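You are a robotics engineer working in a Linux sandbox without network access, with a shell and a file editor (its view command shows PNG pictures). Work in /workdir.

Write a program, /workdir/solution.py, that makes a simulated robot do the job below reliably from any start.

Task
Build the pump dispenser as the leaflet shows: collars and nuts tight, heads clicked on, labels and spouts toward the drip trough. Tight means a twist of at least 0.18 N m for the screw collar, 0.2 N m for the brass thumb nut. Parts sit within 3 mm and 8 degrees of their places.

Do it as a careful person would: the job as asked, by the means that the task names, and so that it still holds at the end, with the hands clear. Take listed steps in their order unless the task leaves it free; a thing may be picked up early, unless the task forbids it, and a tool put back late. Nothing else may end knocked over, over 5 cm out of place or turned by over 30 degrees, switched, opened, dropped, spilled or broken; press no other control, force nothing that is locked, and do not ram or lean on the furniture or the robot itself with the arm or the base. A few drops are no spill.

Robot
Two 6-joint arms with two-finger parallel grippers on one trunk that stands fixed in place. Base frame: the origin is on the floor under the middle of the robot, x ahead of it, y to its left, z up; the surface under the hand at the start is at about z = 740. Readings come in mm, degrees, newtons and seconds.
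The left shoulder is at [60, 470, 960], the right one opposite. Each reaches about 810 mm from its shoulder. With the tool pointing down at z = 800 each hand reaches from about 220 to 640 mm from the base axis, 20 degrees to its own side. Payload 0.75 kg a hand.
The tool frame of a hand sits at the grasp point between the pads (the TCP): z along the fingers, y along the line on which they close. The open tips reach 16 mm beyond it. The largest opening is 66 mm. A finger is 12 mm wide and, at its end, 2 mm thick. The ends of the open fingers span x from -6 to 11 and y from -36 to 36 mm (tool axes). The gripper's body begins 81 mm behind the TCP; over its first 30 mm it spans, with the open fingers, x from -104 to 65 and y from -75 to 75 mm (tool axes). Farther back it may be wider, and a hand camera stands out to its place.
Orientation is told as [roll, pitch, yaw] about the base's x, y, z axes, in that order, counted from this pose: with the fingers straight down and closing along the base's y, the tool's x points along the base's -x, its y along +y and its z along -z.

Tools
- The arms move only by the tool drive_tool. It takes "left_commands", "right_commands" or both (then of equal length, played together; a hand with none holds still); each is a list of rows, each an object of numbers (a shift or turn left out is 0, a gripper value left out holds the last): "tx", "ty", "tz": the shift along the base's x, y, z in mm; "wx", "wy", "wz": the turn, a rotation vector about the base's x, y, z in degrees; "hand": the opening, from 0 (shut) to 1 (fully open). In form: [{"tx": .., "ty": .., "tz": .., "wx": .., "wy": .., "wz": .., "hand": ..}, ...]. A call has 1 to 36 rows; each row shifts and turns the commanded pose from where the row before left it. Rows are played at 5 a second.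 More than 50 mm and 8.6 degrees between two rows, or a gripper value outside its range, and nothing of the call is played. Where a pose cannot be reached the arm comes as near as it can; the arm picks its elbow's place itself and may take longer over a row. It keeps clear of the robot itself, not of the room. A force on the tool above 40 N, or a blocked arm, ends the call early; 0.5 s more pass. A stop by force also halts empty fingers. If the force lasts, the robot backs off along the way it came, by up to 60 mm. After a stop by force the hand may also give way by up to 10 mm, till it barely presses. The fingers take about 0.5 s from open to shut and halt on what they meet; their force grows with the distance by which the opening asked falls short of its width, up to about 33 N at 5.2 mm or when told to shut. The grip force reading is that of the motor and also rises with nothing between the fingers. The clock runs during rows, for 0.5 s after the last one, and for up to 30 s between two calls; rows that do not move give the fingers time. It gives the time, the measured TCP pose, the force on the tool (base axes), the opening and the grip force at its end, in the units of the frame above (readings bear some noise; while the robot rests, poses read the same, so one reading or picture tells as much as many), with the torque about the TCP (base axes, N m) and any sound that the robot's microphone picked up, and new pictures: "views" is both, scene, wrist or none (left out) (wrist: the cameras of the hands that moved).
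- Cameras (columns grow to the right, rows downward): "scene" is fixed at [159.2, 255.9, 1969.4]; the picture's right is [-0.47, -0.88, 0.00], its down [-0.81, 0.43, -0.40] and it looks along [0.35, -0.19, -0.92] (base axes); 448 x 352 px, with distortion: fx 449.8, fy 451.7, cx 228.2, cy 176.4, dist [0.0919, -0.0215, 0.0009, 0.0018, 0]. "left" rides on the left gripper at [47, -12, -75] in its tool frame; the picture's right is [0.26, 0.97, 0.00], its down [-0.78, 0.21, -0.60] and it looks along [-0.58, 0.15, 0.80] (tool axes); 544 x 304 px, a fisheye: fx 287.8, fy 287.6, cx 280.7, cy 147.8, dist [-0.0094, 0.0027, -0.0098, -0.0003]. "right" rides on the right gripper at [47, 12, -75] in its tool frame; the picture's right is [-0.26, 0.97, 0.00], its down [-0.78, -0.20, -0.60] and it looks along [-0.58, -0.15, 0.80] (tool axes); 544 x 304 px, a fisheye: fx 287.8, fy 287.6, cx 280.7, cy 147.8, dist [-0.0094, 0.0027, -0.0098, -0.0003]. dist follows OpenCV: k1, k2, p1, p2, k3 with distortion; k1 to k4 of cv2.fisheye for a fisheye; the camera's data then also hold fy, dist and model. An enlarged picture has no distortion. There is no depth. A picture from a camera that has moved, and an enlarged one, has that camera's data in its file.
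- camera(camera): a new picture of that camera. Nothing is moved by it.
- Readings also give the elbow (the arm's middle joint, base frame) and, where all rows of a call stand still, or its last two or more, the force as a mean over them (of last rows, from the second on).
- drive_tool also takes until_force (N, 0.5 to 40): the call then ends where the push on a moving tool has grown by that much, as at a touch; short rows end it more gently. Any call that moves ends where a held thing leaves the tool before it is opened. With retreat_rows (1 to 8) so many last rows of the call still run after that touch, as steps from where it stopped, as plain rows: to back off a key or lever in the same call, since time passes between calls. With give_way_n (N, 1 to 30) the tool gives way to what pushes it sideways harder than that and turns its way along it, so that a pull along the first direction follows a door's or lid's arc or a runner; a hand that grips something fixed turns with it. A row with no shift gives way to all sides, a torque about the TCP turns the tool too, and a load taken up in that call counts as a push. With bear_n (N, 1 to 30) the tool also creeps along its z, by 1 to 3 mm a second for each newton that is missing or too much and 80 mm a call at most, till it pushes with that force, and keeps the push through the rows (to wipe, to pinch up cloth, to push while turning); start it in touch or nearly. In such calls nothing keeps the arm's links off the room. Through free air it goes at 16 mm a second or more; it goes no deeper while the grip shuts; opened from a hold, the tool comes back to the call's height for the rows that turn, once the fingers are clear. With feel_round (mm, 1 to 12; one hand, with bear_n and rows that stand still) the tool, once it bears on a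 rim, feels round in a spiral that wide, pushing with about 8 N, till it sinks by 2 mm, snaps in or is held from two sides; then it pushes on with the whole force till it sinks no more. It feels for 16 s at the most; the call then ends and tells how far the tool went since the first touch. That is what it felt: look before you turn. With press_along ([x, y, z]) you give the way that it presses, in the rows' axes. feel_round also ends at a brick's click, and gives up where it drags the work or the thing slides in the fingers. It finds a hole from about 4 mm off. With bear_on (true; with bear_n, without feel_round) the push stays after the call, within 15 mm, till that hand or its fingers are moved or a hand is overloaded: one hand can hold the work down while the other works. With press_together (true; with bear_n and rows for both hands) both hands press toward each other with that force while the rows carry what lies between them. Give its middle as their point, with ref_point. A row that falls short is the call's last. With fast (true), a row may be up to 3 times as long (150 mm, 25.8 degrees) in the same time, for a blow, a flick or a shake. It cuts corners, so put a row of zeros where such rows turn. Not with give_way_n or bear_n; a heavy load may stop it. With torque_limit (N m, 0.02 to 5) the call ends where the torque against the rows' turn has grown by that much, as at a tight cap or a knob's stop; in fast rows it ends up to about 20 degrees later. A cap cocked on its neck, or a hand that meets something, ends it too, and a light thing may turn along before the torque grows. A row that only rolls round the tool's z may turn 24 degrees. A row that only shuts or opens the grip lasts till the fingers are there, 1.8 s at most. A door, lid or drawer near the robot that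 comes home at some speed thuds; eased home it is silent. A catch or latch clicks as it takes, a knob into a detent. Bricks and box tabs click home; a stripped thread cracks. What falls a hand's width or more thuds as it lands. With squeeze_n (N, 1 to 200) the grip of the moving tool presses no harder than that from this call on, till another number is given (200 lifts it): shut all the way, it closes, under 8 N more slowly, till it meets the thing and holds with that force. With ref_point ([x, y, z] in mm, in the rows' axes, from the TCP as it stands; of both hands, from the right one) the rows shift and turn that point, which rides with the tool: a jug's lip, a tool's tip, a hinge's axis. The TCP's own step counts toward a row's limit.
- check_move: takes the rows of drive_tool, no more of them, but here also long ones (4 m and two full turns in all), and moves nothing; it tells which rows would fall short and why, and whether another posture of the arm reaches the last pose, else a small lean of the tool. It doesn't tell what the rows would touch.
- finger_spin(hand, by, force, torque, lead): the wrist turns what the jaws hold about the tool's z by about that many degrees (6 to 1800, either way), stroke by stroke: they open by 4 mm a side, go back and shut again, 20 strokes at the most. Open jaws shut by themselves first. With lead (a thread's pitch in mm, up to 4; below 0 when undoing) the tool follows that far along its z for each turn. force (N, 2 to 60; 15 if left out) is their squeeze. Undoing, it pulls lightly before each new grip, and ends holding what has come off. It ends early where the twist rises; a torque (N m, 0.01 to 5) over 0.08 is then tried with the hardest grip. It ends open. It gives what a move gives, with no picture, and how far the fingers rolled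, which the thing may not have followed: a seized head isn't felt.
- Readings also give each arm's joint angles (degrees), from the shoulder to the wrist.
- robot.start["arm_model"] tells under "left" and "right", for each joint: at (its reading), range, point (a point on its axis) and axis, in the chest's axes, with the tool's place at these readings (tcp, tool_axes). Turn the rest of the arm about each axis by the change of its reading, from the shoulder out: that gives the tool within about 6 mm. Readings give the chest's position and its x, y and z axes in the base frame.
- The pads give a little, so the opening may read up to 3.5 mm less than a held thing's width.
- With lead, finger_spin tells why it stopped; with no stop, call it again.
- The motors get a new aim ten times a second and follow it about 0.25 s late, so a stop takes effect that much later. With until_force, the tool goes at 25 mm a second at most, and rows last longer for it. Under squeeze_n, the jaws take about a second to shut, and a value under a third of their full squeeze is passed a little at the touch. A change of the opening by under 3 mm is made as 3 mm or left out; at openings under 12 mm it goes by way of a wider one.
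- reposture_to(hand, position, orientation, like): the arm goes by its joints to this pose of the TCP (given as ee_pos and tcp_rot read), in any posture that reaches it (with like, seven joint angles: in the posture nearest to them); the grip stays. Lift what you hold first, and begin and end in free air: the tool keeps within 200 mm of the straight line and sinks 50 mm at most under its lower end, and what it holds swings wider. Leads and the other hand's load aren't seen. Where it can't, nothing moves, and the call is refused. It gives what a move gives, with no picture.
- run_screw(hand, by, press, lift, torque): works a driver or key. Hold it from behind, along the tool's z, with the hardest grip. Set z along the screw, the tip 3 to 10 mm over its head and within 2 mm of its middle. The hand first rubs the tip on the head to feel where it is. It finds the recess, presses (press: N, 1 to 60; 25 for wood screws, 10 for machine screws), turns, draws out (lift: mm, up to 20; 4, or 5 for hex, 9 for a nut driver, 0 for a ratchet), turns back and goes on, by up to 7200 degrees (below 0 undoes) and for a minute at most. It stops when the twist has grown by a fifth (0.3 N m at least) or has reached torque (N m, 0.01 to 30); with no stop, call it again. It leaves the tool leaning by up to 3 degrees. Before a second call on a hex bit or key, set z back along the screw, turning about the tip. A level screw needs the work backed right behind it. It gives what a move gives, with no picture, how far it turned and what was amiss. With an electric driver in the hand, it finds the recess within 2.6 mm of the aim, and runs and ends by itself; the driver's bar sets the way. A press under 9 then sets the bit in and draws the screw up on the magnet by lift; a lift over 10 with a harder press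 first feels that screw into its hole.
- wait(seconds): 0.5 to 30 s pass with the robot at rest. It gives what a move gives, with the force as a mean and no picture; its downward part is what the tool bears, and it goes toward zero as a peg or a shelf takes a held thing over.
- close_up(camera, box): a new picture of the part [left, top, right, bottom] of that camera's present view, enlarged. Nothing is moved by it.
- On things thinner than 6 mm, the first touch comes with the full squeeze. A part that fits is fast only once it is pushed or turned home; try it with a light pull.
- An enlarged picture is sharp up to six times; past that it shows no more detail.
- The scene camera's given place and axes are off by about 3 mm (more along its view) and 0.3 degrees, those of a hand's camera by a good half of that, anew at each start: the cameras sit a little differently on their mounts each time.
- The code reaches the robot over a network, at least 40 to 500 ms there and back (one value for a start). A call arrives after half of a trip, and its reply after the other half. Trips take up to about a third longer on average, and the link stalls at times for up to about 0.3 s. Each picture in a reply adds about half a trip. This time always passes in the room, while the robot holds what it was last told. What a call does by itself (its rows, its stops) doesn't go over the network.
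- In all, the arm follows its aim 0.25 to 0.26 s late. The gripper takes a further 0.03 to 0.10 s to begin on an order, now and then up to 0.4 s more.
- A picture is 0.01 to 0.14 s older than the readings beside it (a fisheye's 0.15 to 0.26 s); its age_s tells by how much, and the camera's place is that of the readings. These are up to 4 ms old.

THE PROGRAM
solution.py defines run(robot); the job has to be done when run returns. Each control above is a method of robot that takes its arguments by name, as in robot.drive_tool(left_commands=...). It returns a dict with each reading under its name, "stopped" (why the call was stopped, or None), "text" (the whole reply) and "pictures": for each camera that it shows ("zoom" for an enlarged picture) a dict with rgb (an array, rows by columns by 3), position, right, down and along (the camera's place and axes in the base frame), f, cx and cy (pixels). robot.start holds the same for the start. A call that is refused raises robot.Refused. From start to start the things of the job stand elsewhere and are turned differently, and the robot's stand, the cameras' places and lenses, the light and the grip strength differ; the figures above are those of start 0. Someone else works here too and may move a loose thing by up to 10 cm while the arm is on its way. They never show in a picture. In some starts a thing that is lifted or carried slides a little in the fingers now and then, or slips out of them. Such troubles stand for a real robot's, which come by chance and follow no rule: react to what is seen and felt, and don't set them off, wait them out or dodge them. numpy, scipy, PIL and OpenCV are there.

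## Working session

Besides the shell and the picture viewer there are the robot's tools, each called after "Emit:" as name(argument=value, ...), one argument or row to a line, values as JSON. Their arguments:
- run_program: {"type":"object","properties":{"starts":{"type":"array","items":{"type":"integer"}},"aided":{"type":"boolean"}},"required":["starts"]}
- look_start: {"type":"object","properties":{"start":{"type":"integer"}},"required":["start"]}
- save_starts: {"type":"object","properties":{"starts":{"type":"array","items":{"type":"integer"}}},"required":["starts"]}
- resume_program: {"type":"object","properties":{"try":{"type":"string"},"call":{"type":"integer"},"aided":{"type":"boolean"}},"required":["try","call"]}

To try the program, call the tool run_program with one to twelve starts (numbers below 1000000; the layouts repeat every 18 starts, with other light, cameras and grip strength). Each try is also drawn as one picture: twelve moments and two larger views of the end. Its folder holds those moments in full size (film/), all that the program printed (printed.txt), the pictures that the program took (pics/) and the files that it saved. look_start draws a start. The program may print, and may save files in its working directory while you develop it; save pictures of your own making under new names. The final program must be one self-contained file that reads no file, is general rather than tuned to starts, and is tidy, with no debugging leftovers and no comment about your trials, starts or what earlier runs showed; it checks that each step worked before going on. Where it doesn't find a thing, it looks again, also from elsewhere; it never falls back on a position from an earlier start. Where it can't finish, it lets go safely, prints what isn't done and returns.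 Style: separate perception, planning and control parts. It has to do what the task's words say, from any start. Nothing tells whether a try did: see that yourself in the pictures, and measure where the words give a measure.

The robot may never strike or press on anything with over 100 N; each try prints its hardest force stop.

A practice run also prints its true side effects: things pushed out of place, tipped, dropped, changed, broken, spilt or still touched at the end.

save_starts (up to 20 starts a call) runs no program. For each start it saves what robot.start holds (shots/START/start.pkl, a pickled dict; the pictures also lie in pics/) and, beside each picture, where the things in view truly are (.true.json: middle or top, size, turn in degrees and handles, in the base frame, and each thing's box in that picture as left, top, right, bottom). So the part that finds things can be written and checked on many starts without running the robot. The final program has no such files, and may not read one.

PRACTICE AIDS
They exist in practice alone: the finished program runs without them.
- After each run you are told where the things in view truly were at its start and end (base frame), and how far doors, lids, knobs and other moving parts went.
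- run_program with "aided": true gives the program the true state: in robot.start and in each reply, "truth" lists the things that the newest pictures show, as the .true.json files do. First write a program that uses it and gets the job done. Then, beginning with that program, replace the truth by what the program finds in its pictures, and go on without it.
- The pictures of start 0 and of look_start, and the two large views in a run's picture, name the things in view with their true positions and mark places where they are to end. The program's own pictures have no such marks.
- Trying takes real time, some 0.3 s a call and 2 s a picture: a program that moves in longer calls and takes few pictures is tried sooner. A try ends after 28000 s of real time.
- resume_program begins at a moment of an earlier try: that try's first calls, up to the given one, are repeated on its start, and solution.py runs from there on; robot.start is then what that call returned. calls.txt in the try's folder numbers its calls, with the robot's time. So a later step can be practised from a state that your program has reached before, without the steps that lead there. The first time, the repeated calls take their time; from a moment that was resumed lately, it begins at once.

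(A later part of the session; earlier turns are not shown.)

Emit:
run_program(
  starts=[103,106,107,108,109,114,115,117,118,119,134,141],
)

```text
start 103: the program ran to its end; ended at 1775 s after 953 calls; force stops 0; side effects: none; picture: runs/046_start103/film.png
truly, at the start (base frame, mm): dispenser stand middle [572.0, 29.0, 812.0], turned -93.0 degrees; drip trough middle [431.0, 65.0, 749.0], turned -97.0 degrees; shampoo flask middle [435.0, 235.0, 793.0], turned -69.0 degrees; dip tube middle [713.0, 344.0, 821.0], turned -104.0 degrees; conditioner flask middle [594.0, 311.0, 793.0], turned -81.0 degrees; dip tube middle [699.0, 285.0, 821.0], turned -104.0 degrees; body wash flask middle [454.0, 327.0, 793.0], turned -97.0 degrees; dip tube middle [685.0, 227.0, 821.0], turned -104.0 degrees; locking bar middle [644.0, -318.0, 762.0], turned -90.0 degrees; screw collar middle [455.0, -112.0, 748.0], turned -82.0 degrees; pump head middle [579.0, -145.0, 751.0], turned -86.0 degrees; screw collar middle [333.0, -133.0, 748.0], turned -123.0 degrees; pump head middle [560.0, -192.0, 751.0], turned -88.0 degrees; screw collar middle [340.0, -281.0, 748.0], turned -64.0 degrees; pump head middle [433.0, -291.0, 751.0], turned -73.0 degrees; brass thumb nut middle [527.0, -416.0, 747.0], turned -119.0 degrees
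truly, at the end (base frame, mm): dispenser stand middle [394.0, 212.0, 812.0], turned -76.0 degrees; drip trough middle [361.0, 204.0, 759.0], turned -76.0 degrees; shampoo flask middle [399.0, 280.0, 803.0], turned -76.0 degrees; dip tube middle [398.0, 280.0, 829.0], turned -61.0 degrees; conditioner flask middle [415.0, 217.0, 803.0], turned -77.0 degrees; dip tube middle [415.0, 217.0, 829.0], turned -16.0 degrees; body wash flask middle [431.0, 152.0, 803.0], turned -76.0 degrees; dip tube middle [431.0, 152.0, 829.0], turned -60.0 degrees; locking bar middle [414.0, 218.0, 866.0], turned -76.0 degrees; screw collar middle [415.0, 217.0, 853.0], turned -95.0 degrees; pump head middle [381.0, 276.0, 897.0], turned -77.0 degrees; screw collar middle [431.0, 152.0, 853.0], turned 153.0 degrees; pump head middle [397.0, 213.0, 897.0], turned -76.0 degrees; screw collar middle [399.0, 280.0, 853.0], turned -104.0 degrees; pump head middle [413.0, 148.0, 897.0], turned -77.0 degrees; brass thumb nut middle [442.0, 108.0, 878.0], turned 51.0 degrees
solution.py:1590: RuntimeWarning: overflow encountered in multiply
  gaps = cell * cv2.distanceTransform(free, cv2.DIST_L2, 5)
The dispenser is built.

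start 106: the program ran to its end; ended at 4307 s after 2027 calls; force stops 0; side effects: none; picture: runs/046_start106/film.png
truly, at the start (base frame, mm): dispenser stand middle [534.0, 94.0, 812.0], turned -93.0 degrees; drip trough middle [395.0, 141.0, 749.0], turned -87.0 degrees; shampoo flask middle [334.0, 169.0, 793.0], turned -79.0 degrees; dip tube middle [644.0, 432.0, 821.0], turned -97.0 degrees; conditioner flask middle [524.0, 310.0, 793.0], turned -106.0 degrees; dip tube middle [637.0, 372.0, 821.0], turned -97.0 degrees; body wash flask middle [459.0, 456.0, 793.0], turned -49.0 degrees; dip tube middle [630.0, 313.0, 821.0], turned -97.0 degrees; locking bar middle [629.0, -240.0, 762.0], turned -96.0 degrees; screw collar middle [343.0, -78.0, 748.0], turned -56.0 degrees; pump head middle [412.0, -7.0, 751.0], turned -66.0 degrees; screw collar middle [434.0, -119.0, 748.0], turned -66.0 degrees; pump head middle [510.0, -107.0, 751.0], turned -68.0 degrees; screw collar middle [544.0, -280.0, 748.0], turned -125.0 degrees; pump head middle [435.0, -229.0, 751.0], turned -87.0 degrees; brass thumb nut middle [340.0, -262.0, 747.0], turned -110.0 degrees
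truly, at the end (base frame, mm): dispenser stand middle [456.0, 246.0, 812.0], turned -81.0 degrees; drip trough middle [422.0, 242.0, 759.0], turned -81.0 degrees; shampoo flask middle [467.0, 314.0, 803.0], turned -81.0 degrees; dip tube middle [466.0, 314.0, 829.0], turned -70.0 degrees; conditioner flask middle [477.0, 249.0, 803.0], turned -83.0 degrees; dip tube middle [477.0, 248.0, 829.0], turned 43.0 degrees; body wash flask middle [486.0, 184.0, 803.0], turned -81.0 degrees; locking bar middle [475.0, 247.0, 865.0], turned -38.0 degrees; screw collar middle [486.0, 184.0, 853.0], turned -117.0 degrees; pump head middle [315.0, 0.0, 751.0], turned -66.0 degrees; screw collar middle [467.0, 314.0, 853.0], turned -116.0 degrees; pump head middle [510.0, -107.0, 751.0], turned -68.0 degrees; pump head middle [435.0, -229.0, 751.0], turned -87.0 degrees; brass thumb nut middle [340.0, -262.0, 747.0], turned -110.0 degrees; brass thumb nut middle [410.0, -298.0, 747.0], turned -99.0 degrees; pump holder middle [636.0, 372.0, 794.0], turned -98.0 degrees
solution.py:1590: RuntimeWarning: overflow encountered in multiply
  gaps = cell * cv2.distanceTransform(free, cv2.DIST_L2, 5)
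Trying again, as the screw collar is not where it was.
Trying again, as the locking bar slipped out of the fingers.
Trying again, as the locking bar slipped out of the fingers.
Trying again, as the locking bar cannot be found.
Trying again, as the locking bar cannot be found.
Trying again, as the locking bar cannot be found.
Trying again, as the locking bar cannot be found.
Trying again, as the locking bar cannot be found.
Trying again, as the locking bar cannot be found.
Trying again, as the locking bar cannot be found.
Trying again, as the locking bar cannot be found.
Trying again, as the locking bar cannot be found.
Trying again, as the locking bar cannot be found.
Trying again, as the locking bar cannot be found.
Trying again, as the locking bar cannot be found.
Trying again, as the locking bar cannot be found.
Trying again, as the locking bar cannot be found.
Trying again, as the locking bar cannot be found.
Trying again, as the locking bar cannot be found.
Trying again, as the locking bar cannot be found.
Giving up, as the locking bar cannot be found.
Not done: locking bar, thumb nut, thumb nut, pump head, pump head, pump head.

start 107: the program ran to its end; ended at 1784 s after 1031 calls; force stops 0; side effects: none; picture: runs/046_start107/film.png
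truly, at the start (base frame, mm): dispenser stand middle [538.0, 57.0, 812.0], turned -96.0 degrees; drip trough middle [410.0, 49.0, 749.0], turned -84.0 degrees; shampoo flask middle [381.0, 220.0, 793.0], turned -126.0 degrees; dip tube middle [511.0, 450.0, 821.0], turned -56.0 degrees; conditioner flask middle [432.0, 307.0, 793.0], turned -70.0 degrees; dip tube middle [545.0, 400.0, 821.0], turned -56.0 degrees; body wash flask middle [423.0, 420.0, 793.0], turned -62.0 degrees; dip tube middle [578.0, 350.0, 821.0], turned -56.0 degrees; locking bar middle [637.0, -233.0, 762.0], turned -68.0 degrees; screw collar middle [368.0, -118.0, 748.0], turned -103.0 degrees; pump head middle [504.0, -135.0, 751.0], turned -84.0 degrees; screw collar middle [430.0, -148.0, 748.0], turned -51.0 degrees; pump head middle [529.0, -185.0, 751.0], turned -85.0 degrees; screw collar middle [449.0, -224.0, 748.0], turned -99.0 degrees; pump head middle [528.0, -283.0, 751.0], turned -89.0 degrees; brass thumb nut middle [458.0, -325.0, 747.0], turned -83.0 degrees
truly, at the end (base frame, mm): dispenser stand middle [435.0, 234.0, 812.0], turned -84.0 degrees; drip trough middle [401.0, 231.0, 759.0], turned -84.0 degrees; shampoo flask middle [448.0, 301.0, 803.0], turned -84.0 degrees; conditioner flask middle [456.0, 236.0, 803.0], turned -84.0 degrees; dip tube middle [449.0, 301.0, 829.0], turned -66.0 degrees; body wash flask middle [463.0, 170.0, 803.0], turned -86.0 degrees; dip tube middle [463.0, 170.0, 829.0], turned -86.0 degrees; locking bar middle [455.0, 237.0, 866.0], turned -84.0 degrees; screw collar middle [463.0, 170.0, 853.0], turned -172.0 degrees; pump head middle [431.0, 299.0, 897.0], turned -84.0 degrees; screw collar middle [448.0, 301.0, 853.0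], turned 85.0 degrees; pump head middle [445.0, 168.0, 898.0], turned -83.0 degrees; screw collar middle [456.0, 236.0, 853.0], turned -134.0 degrees; pump head middle [438.0, 234.0, 897.0], turned -84.0 degrees; brass thumb nut middle [468.0, 125.0, 878.0], turned 72.0 degrees; brass thumb nut middle [444.0, 347.0, 878.0], turned -159.0 degrees
solution.py:1590: RuntimeWarning: overflow encountered in multiply
  gaps = cell * cv2.distanceTransform(free, cv2.DIST_L2, 5)
Trying again, as the locking bar slipped out of the fingers.
Trying again, as the pump head does not sit right.
The dispenser is built.

start 108: the program ran to its end; ended at 1841 s after 1061 calls; force stops 0; side effects: none; picture: runs/046_start108/film.png
truly, at the start (base frame, mm): dispenser stand middle [573.0, 53.0, 812.0], turned -85.0 degrees; drip trough middle [405.0, 40.0, 749.0], turned -104.0 degrees; shampoo flask middle [511.0, 243.0, 793.0], turned -111.0 degrees; dip tube middle [670.0, 391.0, 821.0], turned -85.0 degrees; conditioner flask middle [437.0, 247.0, 793.0], turned -67.0 degrees; dip tube middle [674.0, 331.0, 821.0], turned -85.0 degrees; body wash flask middle [589.0, 296.0, 793.0], turned -93.0 degrees; dip tube middle [679.0, 271.0, 821.0], turned -85.0 degrees; locking bar middle [641.0, -311.0, 762.0], turned -94.0 degrees; screw collar middle [396.0, -146.0, 748.0], turned -64.0 degrees; pump head middle [541.0, -118.0, 751.0], turned -113.0 degrees; screw collar middle [433.0, -206.0, 748.0], turned -99.0 degrees; pump head middle [510.0, -194.0, 751.0], turned -115.0 degrees; screw collar middle [327.0, -158.0, 748.0], turned -59.0 degrees; pump head middle [423.0, -276.0, 751.0], turned -108.0 degrees; brass thumb nut middle [358.0, -360.0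, 747.0], turned -124.0 degrees
truly, at the end (base frame, mm): dispenser stand middle [404.0, 193.0, 812.0], turned -80.0 degrees; drip trough middle [370.0, 188.0, 759.0], turned -80.0 degrees; shampoo flask middle [413.0, 262.0, 803.0], turned -81.0 degrees; dip tube middle [414.0, 262.0, 829.0], turned 17.0 degrees; conditioner flask middle [424.0, 197.0, 803.0], turned -82.0 degrees; body wash flask middle [436.0, 131.0, 803.0], turned -80.0 degrees; dip tube middle [436.0, 131.0, 829.0], turned -78.0 degrees; locking bar middle [424.0, 197.0, 866.0], turned -80.0 degrees; screw collar middle [436.0, 131.0, 853.0], turned -177.0 degrees; pump head middle [395.0, 259.0, 897.0], turned -81.0 degrees; screw collar middle [424.0, 197.0, 853.0], turned -115.0 degrees; pump head middle [418.0, 128.0, 898.0], turned -80.0 degrees; screw collar middle [413.0, 262.0, 853.0], turned 27.0 degrees; pump head middle [406.0, 194.0, 897.0], turned -81.0 degrees; brass thumb nut middle [405.0, 307.0, 878.0], turned 144.0 degrees; brass thumb nut middle [443.0, 86.0, 878.0], turned 125.0 degrees
Trying again, as the drip trough slipped out of the fingers.
solution.py:1590: RuntimeWarning: overflow encountered in multiply
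  gaps = cell * cv2.distanceTransform(free, cv2.DIST_L2, 5)
The dispenser is built.

start 109: the program ran to its end; ended at 1639 s after 980 calls; force stops 0; side effects: none; picture: runs/046_start109/film.png
truly, at the start (base frame, mm): dispenser stand middle [597.0, 42.0, 812.0], turned -108.0 degrees; drip trough middle [402.0, -23.0, 749.0], turned -66.0 degrees; shampoo flask middle [337.0, 184.0, 793.0], turned -103.0 degrees; dip tube middle [559.0, 375.0, 821.0], turned -54.0 degrees; conditioner flask middle [360.0, 314.0, 793.0], turned -118.0 degrees; dip tube middle [594.0, 326.0, 821.0], turned -54.0 degrees; body wash flask middle [452.0, 335.0, 793.0], turned -56.0 degrees; dip tube middle [629.0, 278.0, 821.0], turned -54.0 degrees; locking bar middle [604.0, -308.0, 762.0], turned -80.0 degrees; screw collar middle [306.0, -71.0, 748.0], turned -103.0 degrees; pump head middle [508.0, -144.0, 751.0], turned -104.0 degrees; screw collar middle [343.0, -187.0, 748.0], turned -125.0 degrees; pump head middle [512.0, -195.0, 751.0], turned -95.0 degrees; screw collar middle [440.0, -210.0, 748.0], turned -118.0 degrees; pump head middle [477.0, -285.0, 751.0], turned -87.0 degrees; brass thumb nut middle [449.0, -402.0, 747.0], turned -91.0 degrees
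truly, at the end (base frame, mm): dispenser stand middle [417.0, 163.0, 812.0], turned -112.0 degrees; drip trough middle [386.0, 177.0, 759.0], turned -112.0 degrees; shampoo flask middle [461.0, 217.0, 803.0], turned -113.0 degrees; dip tube middle [461.0, 217.0, 829.0], turned -64.0 degrees; conditioner flask middle [437.0, 156.0, 803.0], turned -113.0 degrees; body wash flask middle [411.0, 94.0, 803.0], turned -114.0 degrees; dip tube middle [411.0, 94.0, 829.0], turned -41.0 degrees; locking bar middle [436.0, 157.0, 866.0], turned -112.0 degrees; screw collar middle [411.0, 94.0, 853.0], turned 110.0 degrees; pump head middle [444.0, 224.0, 898.0], turned -113.0 degrees; screw collar middle [461.0, 217.0, 853.0], turned 119.0 degrees; pump head middle [420.0, 164.0, 898.0], turned -116.0 degrees; screw collar middle [437.0, 156.0, 853.0], turned -177.0 degrees; pump head middle [394.0, 101.0, 897.0], turned -113.0 degrees; brass thumb nut middle [478.0, 259.0, 878.0], turned -179.0 degrees; brass thumb nut middle [394.0, 52.0, 878.0], turned -21.0 degrees
solution.py:1590: RuntimeWarning: overflow encountered in multiply
  gaps = cell * cv2.distanceTransform(free, cv2.DIST_L2, 5)
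Trying again, as the thumb nut is not where it was.
The dispenser is built.

start 114: the program ran to its end; ended at 1943 s after 1050 calls; force stops 0; side effects: none; picture: runs/046_start114/film.png
truly, at the start (base frame, mm): dispenser stand middle [575.0, 65.0, 812.0], turned -82.0 degrees; drip trough middle [431.0, 36.0, 749.0], turned -104.0 degrees; shampoo flask middle [429.0, 203.0, 793.0], turned -81.0 degrees; dip tube middle [567.0, 393.0, 821.0], turned -73.0 degrees; conditioner flask middle [469.0, 299.0, 793.0], turned -62.0 degrees; dip tube middle [584.0, 335.0, 821.0], turned -73.0 degrees; body wash flask middle [459.0, 393.0, 793.0], turned -127.0 degrees; dip tube middle [601.0, 278.0, 821.0], turned -73.0 degrees; locking bar middle [617.0, -270.0, 762.0], turned -87.0 degrees; screw collar middle [390.0, -129.0, 748.0], turned -72.0 degrees; pump head middle [570.0, -110.0, 751.0], turned -102.0 degrees; screw collar middle [458.0, -164.0, 748.0], turned -66.0 degrees; pump head middle [525.0, -218.0, 751.0], turned -87.0 degrees; screw collar middle [356.0, -204.0, 748.0], turned -108.0 degrees; pump head middle [455.0, -280.0, 751.0], turned -85.0 degrees; brass thumb nut middle [421.0, -344.0, 747.0], turned -82.0 degrees
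truly, at the end (base frame, mm): dispenser stand middle [338.0, 133.0, 812.0], turned -84.0 degrees; drip trough middle [304.0, 129.0, 759.0], turned -84.0 degrees; shampoo flask middle [351.0, 201.0, 803.0], turned -85.0 degrees; dip tube middle [352.0, 201.0, 829.0], turned -115.0 degrees; conditioner flask middle [359.0, 135.0, 803.0], turned -84.0 degrees; body wash flask middle [366.0, 69.0, 803.0], turned -85.0 degrees; dip tube middle [366.0, 69.0, 829.0], turned 8.0 degrees; locking bar middle [359.0, 136.0, 866.0], turned 96.0 degrees; screw collar middle [366.0, 69.0, 853.0], turned 153.0 degrees; pump head middle [333.0, 199.0, 897.0], turned -84.0 degrees; screw collar middle [359.0, 135.0, 853.0], turned -158.0 degrees; pump head middle [348.0, 67.0, 897.0], turned -84.0 degrees; screw collar middle [351.0, 201.0, 853.0], turned -174.0 degrees; pump head middle [340.0, 133.0, 897.0], turned -84.0 degrees; brass thumb nut middle [346.0, 246.0, 878.0], turned 42.0 degrees; brass thumb nut middle [371.0, 24.0, 878.0], turned 23.0 degrees
solution.py:1590: RuntimeWarning: overflow encountered in multiply
  gaps = cell * cv2.distanceTransform(free, cv2.DIST_L2, 5)
Trying again, as the thumb nut is not where it was.
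The dispenser is built.

start 115: the program ran to its end; ended at 1763 s after 994 calls; force stops 0; side effects: none; picture: runs/046_start115/film.png
truly, at the start (base frame, mm): dispenser stand middle [605.0, -96.0, 812.0], turned -104.0 degrees; drip trough middle [431.0, -25.0, 749.0], turned -80.0 degrees; shampoo flask middle [428.0, 123.0, 793.0], turned -94.0 degrees; dip tube middle [647.0, 240.0, 821.0], turned -95.0 degrees; conditioner flask middle [523.0, 93.0, 793.0], turned -78.0 degrees; dip tube middle [642.0, 180.0, 821.0], turned -95.0 degrees; body wash flask middle [432.0, 302.0, 793.0], turned -74.0 degrees; dip tube middle [638.0, 121.0, 821.0], turned -95.0 degrees; locking bar middle [629.0, -406.0, 762.0], turned -89.0 degrees; screw collar middle [392.0, -246.0, 748.0], turned -60.0 degrees; pump head middle [491.0, -267.0, 751.0], turned -72.0 degrees; screw collar middle [345.0, -309.0, 748.0], turned -84.0 degrees; pump head middle [509.0, -331.0, 751.0], turned -64.0 degrees; screw collar middle [429.0, -336.0, 748.0], turned -80.0 degrees; pump head middle [484.0, -406.0, 751.0], turned -79.0 degrees; brass thumb nut middle [329.0, -380.0, 747.0], turned -84.0 degrees
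truly, at the end (base frame, mm): dispenser stand middle [394.0, 177.0, 812.0], turned -95.0 degrees; drip trough middle [360.0, 182.0, 759.0], turned -95.0 degrees; shampoo flask middle [421.0, 241.0, 803.0], turned -95.0 degrees; dip tube middle [421.0, 241.0, 829.0], turned -169.0 degrees; conditioner flask middle [415.0, 176.0, 803.0], turned -97.0 degrees; body wash flask middle [410.0, 109.0, 803.0], turned -95.0 degrees; dip tube middle [410.0, 110.0, 829.0], turned -166.0 degrees; locking bar middle [415.0, 176.0, 866.0], turned 85.0 degrees; screw collar middle [410.0, 109.0, 853.0], turned -136.0 degrees; pump head middle [397.0, 177.0, 897.0], turned -95.0 degrees; screw collar middle [415.0, 176.0, 853.0], turned -98.0 degrees; pump head middle [403.0, 243.0, 898.0], turned -95.0 degrees; screw collar middle [421.0, 241.0, 853.0], turned 19.0 degrees; pump head middle [392.0, 111.0, 897.0], turned -95.0 degrees; brass thumb nut middle [425.0, 287.0, 878.0], turned 147.0 degrees; brass thumb nut middle [405.0, 64.0, 878.0], turned 136.0 degrees
solution.py:1590: RuntimeWarning: overflow encountered in multiply
  gaps = cell * cv2.distanceTransform(free, cv2.DIST_L2, 5)
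Trying again, as the screw collar is not where it was.
The dispenser is built.

start 117: the program ran to its end; ended at 1928 s after 919 calls; force stops 0; side effects: none; picture: runs/046_start117/film.png
truly, at the start (base frame, mm): dispenser stand middle [582.0, 130.0, 812.0], turned -67.0 degrees; drip trough middle [382.0, 137.0, 749.0], turned -73.0 degrees; shampoo flask middle [349.0, 281.0, 793.0], turned -77.0 degrees; dip tube middle [657.0, 476.0, 821.0], turned -118.0 degrees; conditioner flask middle [443.0, 349.0, 793.0], turned -111.0 degrees; dip tube middle [629.0, 423.0, 821.0], turned -118.0 degrees; body wash flask middle [332.0, 439.0, 793.0], turned -79.0 degrees; dip tube middle [600.0, 370.0, 821.0], turned -118.0 degrees; locking bar middle [630.0, -169.0, 762.0], turned -97.0 degrees; screw collar middle [362.0, -54.0, 748.0], turned -98.0 degrees; pump head middle [437.0, -49.0, 751.0], turned -62.0 degrees; screw collar middle [447.0, -113.0, 748.0], turned -117.0 degrees; pump head middle [540.0, -144.0, 751.0], turned -68.0 degrees; screw collar middle [423.0, -179.0, 748.0], turned -59.0 degrees; pump head middle [488.0, -241.0, 751.0], turned -124.0 degrees; brass thumb nut middle [578.0, -329.0, 747.0], turned -74.0 degrees
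truly, at the end (base frame, mm): dispenser stand middle [457.0, 278.0, 812.0], turned -58.0 degrees; drip trough middle [427.0, 260.0, 759.0], turned -58.0 degrees; shampoo flask middle [439.0, 345.0, 803.0], turned -58.0 degrees; dip tube middle [510.0, 234.0, 829.0], turned -17.0 degrees; conditioner flask middle [475.0, 289.0, 803.0], turned -58.0 degrees; body wash flask middle [510.0, 234.0, 803.0], turned -59.0 degrees; dip tube middle [439.0, 345.0, 829.0], turned -137.0 degrees; locking bar middle [475.0, 290.0, 866.0], turned -57.0 degrees; screw collar middle [439.0, 345.0, 853.0], turned -55.0 degrees; pump head middle [494.0, 224.0, 897.0], turned -58.0 degrees; screw collar middle [475.0, 289.0, 853.0], turned 117.0 degrees; pump head middle [459.0, 280.0, 898.0], turned -59.0 degrees; screw collar middle [510.0, 234.0, 853.0], turned 163.0 degrees; pump head middle [423.0, 335.0, 897.0], turned -59.0 degrees; brass thumb nut middle [414.0, 384.0, 878.0], turned 156.0 degrees; brass thumb nut middle [534.0, 195.0, 878.0], turned 143.0 degrees
solution.py:1590: RuntimeWarning: overflow encountered in multiply
  gaps = cell * cv2.distanceTransform(free, cv2.DIST_L2, 5)
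Trying again, as the screw collar is not where it was.
The dispenser is built.

start 118: the program ran to its end; ended at 1698 s after 986 calls; force stops 0; side effects: none; picture: runs/046_start118/film.png
truly, at the start (base frame, mm): dispenser stand middle [596.0, 96.0, 812.0], turned -105.0 degrees; drip trough middle [413.0, 89.0, 749.0], turned -82.0 degrees; shampoo flask middle [333.0, 154.0, 793.0], turned -57.0 degrees; dip tube middle [569.0, 437.0, 821.0], turned -70.0 degrees; conditioner flask middle [349.0, 287.0, 793.0], turned -89.0 degrees; dip tube middle [589.0, 380.0, 821.0], turned -70.0 degrees; body wash flask middle [452.0, 372.0, 793.0], turned -101.0 degrees; dip tube middle [610.0, 324.0, 821.0], turned -70.0 degrees; locking bar middle [683.0, -215.0, 762.0], turned -79.0 degrees; screw collar middle [389.0, -49.0, 748.0], turned -110.0 degrees; pump head middle [463.0, -69.0, 751.0], turned -76.0 degrees; screw collar middle [426.0, -161.0, 748.0], turned -114.0 degrees; pump head middle [569.0, -98.0, 751.0], turned -105.0 degrees; screw collar middle [493.0, -273.0, 748.0], turned -84.0 degrees; pump head middle [579.0, -184.0, 751.0], turned -48.0 degrees; brass thumb nut middle [437.0, -314.0, 747.0], turned -57.0 degrees
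truly, at the end (base frame, mm): dispenser stand middle [409.0, 176.0, 812.0], turned -108.0 degrees; drip trough middle [377.0, 188.0, 759.0], turned -108.0 degrees; shampoo flask middle [449.0, 233.0, 803.0], turned -108.0 degrees; dip tube middle [448.0, 233.0, 829.0], turned -128.0 degrees; conditioner flask middle [429.0, 170.0, 803.0], turned -107.0 degrees; dip tube middle [428.0, 169.0, 829.0], turned -95.0 degrees; body wash flask middle [409.0, 107.0, 803.0], turned -108.0 degrees; dip tube middle [409.0, 107.0, 829.0], turned -137.0 degrees; locking bar middle [430.0, 170.0, 866.0], turned -108.0 degrees; screw collar middle [409.0, 107.0, 853.0], turned -98.0 degrees; pump head middle [391.0, 112.0, 897.0], turned -106.0 degrees; screw collar middle [429.0, 170.0, 853.0], turned -149.0 degrees; pump head middle [411.0, 174.0, 898.0], turned -106.0 degrees; screw collar middle [449.0, 233.0, 853.0], turned -33.0 degrees; pump head middle [431.0, 238.0, 898.0], turned -106.0 degrees; brass thumb nut middle [395.0, 63.0, 878.0], turned 116.0 degrees
solution.py:1590: RuntimeWarning: overflow encountered in multiply
  gaps = cell * cv2.distanceTransform(free, cv2.DIST_L2, 5)
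The dispenser is built.

start 119: the program ran to its end; ended at 1716 s after 928 calls; force stops 0; side effects: none; picture: runs/046_start119/film.png
truly, at the start (base frame, mm): dispenser stand middle [601.0, 86.0, 812.0], turned -106.0 degrees; drip trough middle [420.0, 97.0, 749.0], turned -92.0 degrees; shampoo flask middle [341.0, 160.0, 793.0], turned -118.0 degrees; dip tube middle [617.0, 388.0, 821.0], turned -88.0 degrees; conditioner flask middle [533.0, 328.0, 793.0], turned -61.0 degrees; dip tube middle [619.0, 328.0, 821.0], turned -88.0 degrees; body wash flask middle [451.0, 304.0, 793.0], turned -85.0 degrees; dip tube middle [621.0, 268.0, 821.0], turned -88.0 degrees; locking bar middle [648.0, -272.0, 762.0], turned -65.0 degrees; screw collar middle [472.0, -71.0, 748.0], turned -74.0 degrees; pump head middle [589.0, -101.0, 751.0], turned -90.0 degrees; screw collar middle [372.0, -123.0, 748.0], turned -60.0 degrees; pump head middle [462.0, -121.0, 751.0], turned -89.0 degrees; screw collar middle [457.0, -223.0, 748.0], turned -127.0 degrees; pump head middle [484.0, -170.0, 751.0], turned -96.0 degrees; brass thumb nut middle [336.0, -213.0, 747.0], turned -127.0 degrees
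truly, at the end (base frame, mm): dispenser stand middle [410.0, 158.0, 812.0], turned -109.0 degrees; drip trough middle [378.0, 168.0, 759.0], turned -109.0 degrees; shampoo flask middle [451.0, 213.0, 803.0], turned -110.0 degrees; dip tube middle [452.0, 213.0, 829.0], turned -78.0 degrees; conditioner flask middle [430.0, 151.0, 803.0], turned -110.0 degrees; dip tube middle [430.0, 151.0, 829.0], turned 42.0 degrees; body wash flask middle [408.0, 88.0, 803.0], turned -110.0 degrees; dip tube middle [408.0, 89.0, 829.0], turned 25.0 degrees; locking bar middle [430.0, 150.0, 866.0], turned -109.0 degrees; screw collar middle [451.0, 213.0, 853.0], turned 59.0 degrees; pump head middle [391.0, 95.0, 897.0], turned -110.0 degrees; screw collar middle [408.0, 88.0, 853.0], turned 58.0 degrees; pump head middle [413.0, 157.0, 898.0], turned -111.0 degrees; screw collar middle [430.0, 151.0, 853.0], turned 119.0 degrees; pump head middle [434.0, 219.0, 898.0], turned -110.0 degrees; brass thumb nut middle [393.0, 45.0, 878.0], turned 102.0 degrees
solution.py:1590: RuntimeWarning: overflow encountered in multiply
  gaps = cell * cv2.distanceTransform(free, cv2.DIST_L2, 5)
The dispenser is built.

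start 134: the program ran to its end; ended at 1680 s after 930 calls; force stops 0; side effects: none; picture: runs/046_start134/film.png
truly, at the start (base frame, mm): dispenser stand middle [602.0, 42.0, 812.0], turned -90.0 degrees; drip trough middle [418.0, -40.0, 749.0], turned -82.0 degrees; shampoo flask middle [448.0, 170.0, 793.0], turned -61.0 degrees; dip tube middle [646.0, 364.0, 821.0], turned -100.0 degrees; conditioner flask middle [442.0, 251.0, 793.0], turned -109.0 degrees; dip tube middle [635.0, 305.0, 821.0], turned -100.0 degrees; body wash flask middle [447.0, 384.0, 793.0], turned -57.0 degrees; dip tube middle [624.0, 246.0, 821.0], turned -100.0 degrees; locking bar middle [648.0, -243.0, 762.0], turned -72.0 degrees; screw collar middle [474.0, -190.0, 748.0], turned -77.0 degrees; pump head middle [542.0, -132.0, 751.0], turned -119.0 degrees; screw collar middle [360.0, -205.0, 748.0], turned -123.0 degrees; pump head middle [501.0, -259.0, 751.0], turned -116.0 degrees; screw collar middle [496.0, -372.0, 748.0], turned -67.0 degrees; pump head middle [523.0, -321.0, 751.0], turned -92.0 degrees; brass thumb nut middle [339.0, -318.0, 747.0], turned -119.0 degrees
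truly, at the end (base frame, mm): dispenser stand middle [380.0, 183.0, 812.0], turned -77.0 degrees; drip trough middle [347.0, 177.0, 759.0], turned -77.0 degrees; shampoo flask middle [386.0, 252.0, 803.0], turned -78.0 degrees; dip tube middle [386.0, 252.0, 829.0], turned -62.0 degrees; conditioner flask middle [401.0, 188.0, 803.0], turned -78.0 degrees; dip tube middle [401.0, 189.0, 829.0], turned -8.0 degrees; body wash flask middle [416.0, 124.0, 803.0], turned -78.0 degrees; dip tube middle [416.0, 124.0, 829.0], turned -48.0 degrees; locking bar middle [400.0, 189.0, 866.0], turned -77.0 degrees; screw collar middle [416.0, 124.0, 853.0], turned -173.0 degrees; pump head middle [383.0, 185.0, 897.0], turned -77.0 degrees; screw collar middle [386.0, 252.0, 853.0], turned -77.0 degrees; pump head middle [398.0, 120.0, 897.0], turned -76.0 degrees; screw collar middle [401.0, 188.0, 853.0], turned -148.0 degrees; pump head middle [368.0, 248.0, 898.0], turned -77.0 degrees; brass thumb nut middle [375.0, 297.0, 878.0], turned 155.0 degrees
solution.py:1590: RuntimeWarning: overflow encountered in multiply
  gaps = cell * cv2.distanceTransform(free, cv2.DIST_L2, 5)
The dispenser is built.

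start 141: the program ran to its end; ended at 917 s after 507 calls; force stops 0; side effects: ds bar is still touched; picture: runs/046_start141/film.png
truly, at the start (base frame, mm): dispenser stand middle [580.0, 83.0, 812.0], turned -90.0 degrees; drip trough middle [462.0, 54.0, 749.0], turned -106.0 degrees; shampoo flask middle [381.0, 250.0, 793.0], turned -71.0 degrees; dip tube middle [558.0, 380.0, 821.0], turned -98.0 degrees; conditioner flask middle [431.0, 319.0, 793.0], turned -101.0 degrees; dip tube middle [550.0, 320.0, 821.0], turned -98.0 degrees; body wash flask middle [400.0, 429.0, 793.0], turned -85.0 degrees; dip tube middle [541.0, 261.0, 821.0], turned -98.0 degrees; locking bar middle [714.0, -240.0, 762.0], turned -67.0 degrees; screw collar middle [330.0, -43.0, 748.0], turned -84.0 degrees; pump head middle [526.0, -157.0, 751.0], turned -81.0 degrees; screw collar middle [362.0, -136.0, 748.0], turned -110.0 degrees; pump head middle [435.0, -146.0, 751.0], turned -63.0 degrees; screw collar middle [434.0, -264.0, 748.0], turned -119.0 degrees; pump head middle [572.0, -216.0, 751.0], turned -77.0 degrees; brass thumb nut middle [580.0, -323.0, 747.0], turned -115.0 degrees
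truly, at the end (base frame, mm): dispenser stand middle [360.0, 125.0, 812.0], turned -103.0 degrees; drip trough middle [327.0, 134.0, 759.0], turned -103.0 degrees; shampoo flask middle [396.0, 185.0, 803.0], turned -105.0 degrees; dip tube middle [395.0, 185.0, 829.0], turned -106.0 degrees; conditioner flask middle [380.0, 120.0, 803.0], turned -105.0 degrees; dip tube middle [380.0, 121.0, 829.0], turned -101.0 degrees; body wash flask middle [365.0, 56.0, 803.0], turned -106.0 degrees; dip tube middle [365.0, 56.0, 829.0], turned -103.0 degrees; locking bar middle [357.0, -460.0, 1031.0], turned -1.0 degrees; screw collar middle [396.0, 185.0, 853.0], turned -163.0 degrees; pump head middle [526.0, -157.0, 751.0], turned -81.0 degrees; screw collar middle [380.0, 120.0, 853.0], turned 100.0 degrees; pump head middle [435.0, -146.0, 751.0], turned -63.0 degrees; screw collar middle [365.0, 56.0, 853.0], turned 23.0 degrees; pump head middle [572.0, -216.0, 751.0], turned -77.0 degrees; brass thumb nut middle [580.0, -323.0, 747.0], turned -115.0 degrees
solution.py:1590: RuntimeWarning: overflow encountered in multiply
  gaps = cell * cv2.distanceTransform(free, cv2.DIST_L2, 5)
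Trying again, as there is nowhere to put the locking bar.
Trying again, as there is nowhere to put the locking bar.
Trying again, as there is nowhere to put the locking bar.
Trying again, as there is nowhere to put the locking bar.
Trying again, as there is nowhere to put the locking bar.
Trying again, as there is nowhere to put the locking bar.
Trying again, as there is nowhere to put the locking bar.
Trying again, as there is nowhere to put the locking bar.
Trying again, as there is nowhere to put the locking bar.
Trying again, as there is nowhere to put the locking bar.
Trying again, as there is nowhere to put the locking bar.
Trying again, as there is nowhere to put the locking bar.
Trying again, as there is nowhere to put the locking bar.
Trying again, as there is nowhere to put the locking bar.
Trying again, as there is nowhere to put the locking bar.
Trying again, as there is nowhere to put the locking bar.
Trying again, as there is nowhere to put the locking bar.
Trying again, as there is nowhere to put the locking bar.
Trying again, as there is nowhere to put the locking bar.
Giving up, as there is nowhere to put the locking bar.
Not done: locking bar, thumb nut, thumb nut, pump head, pump head, pump head.
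```

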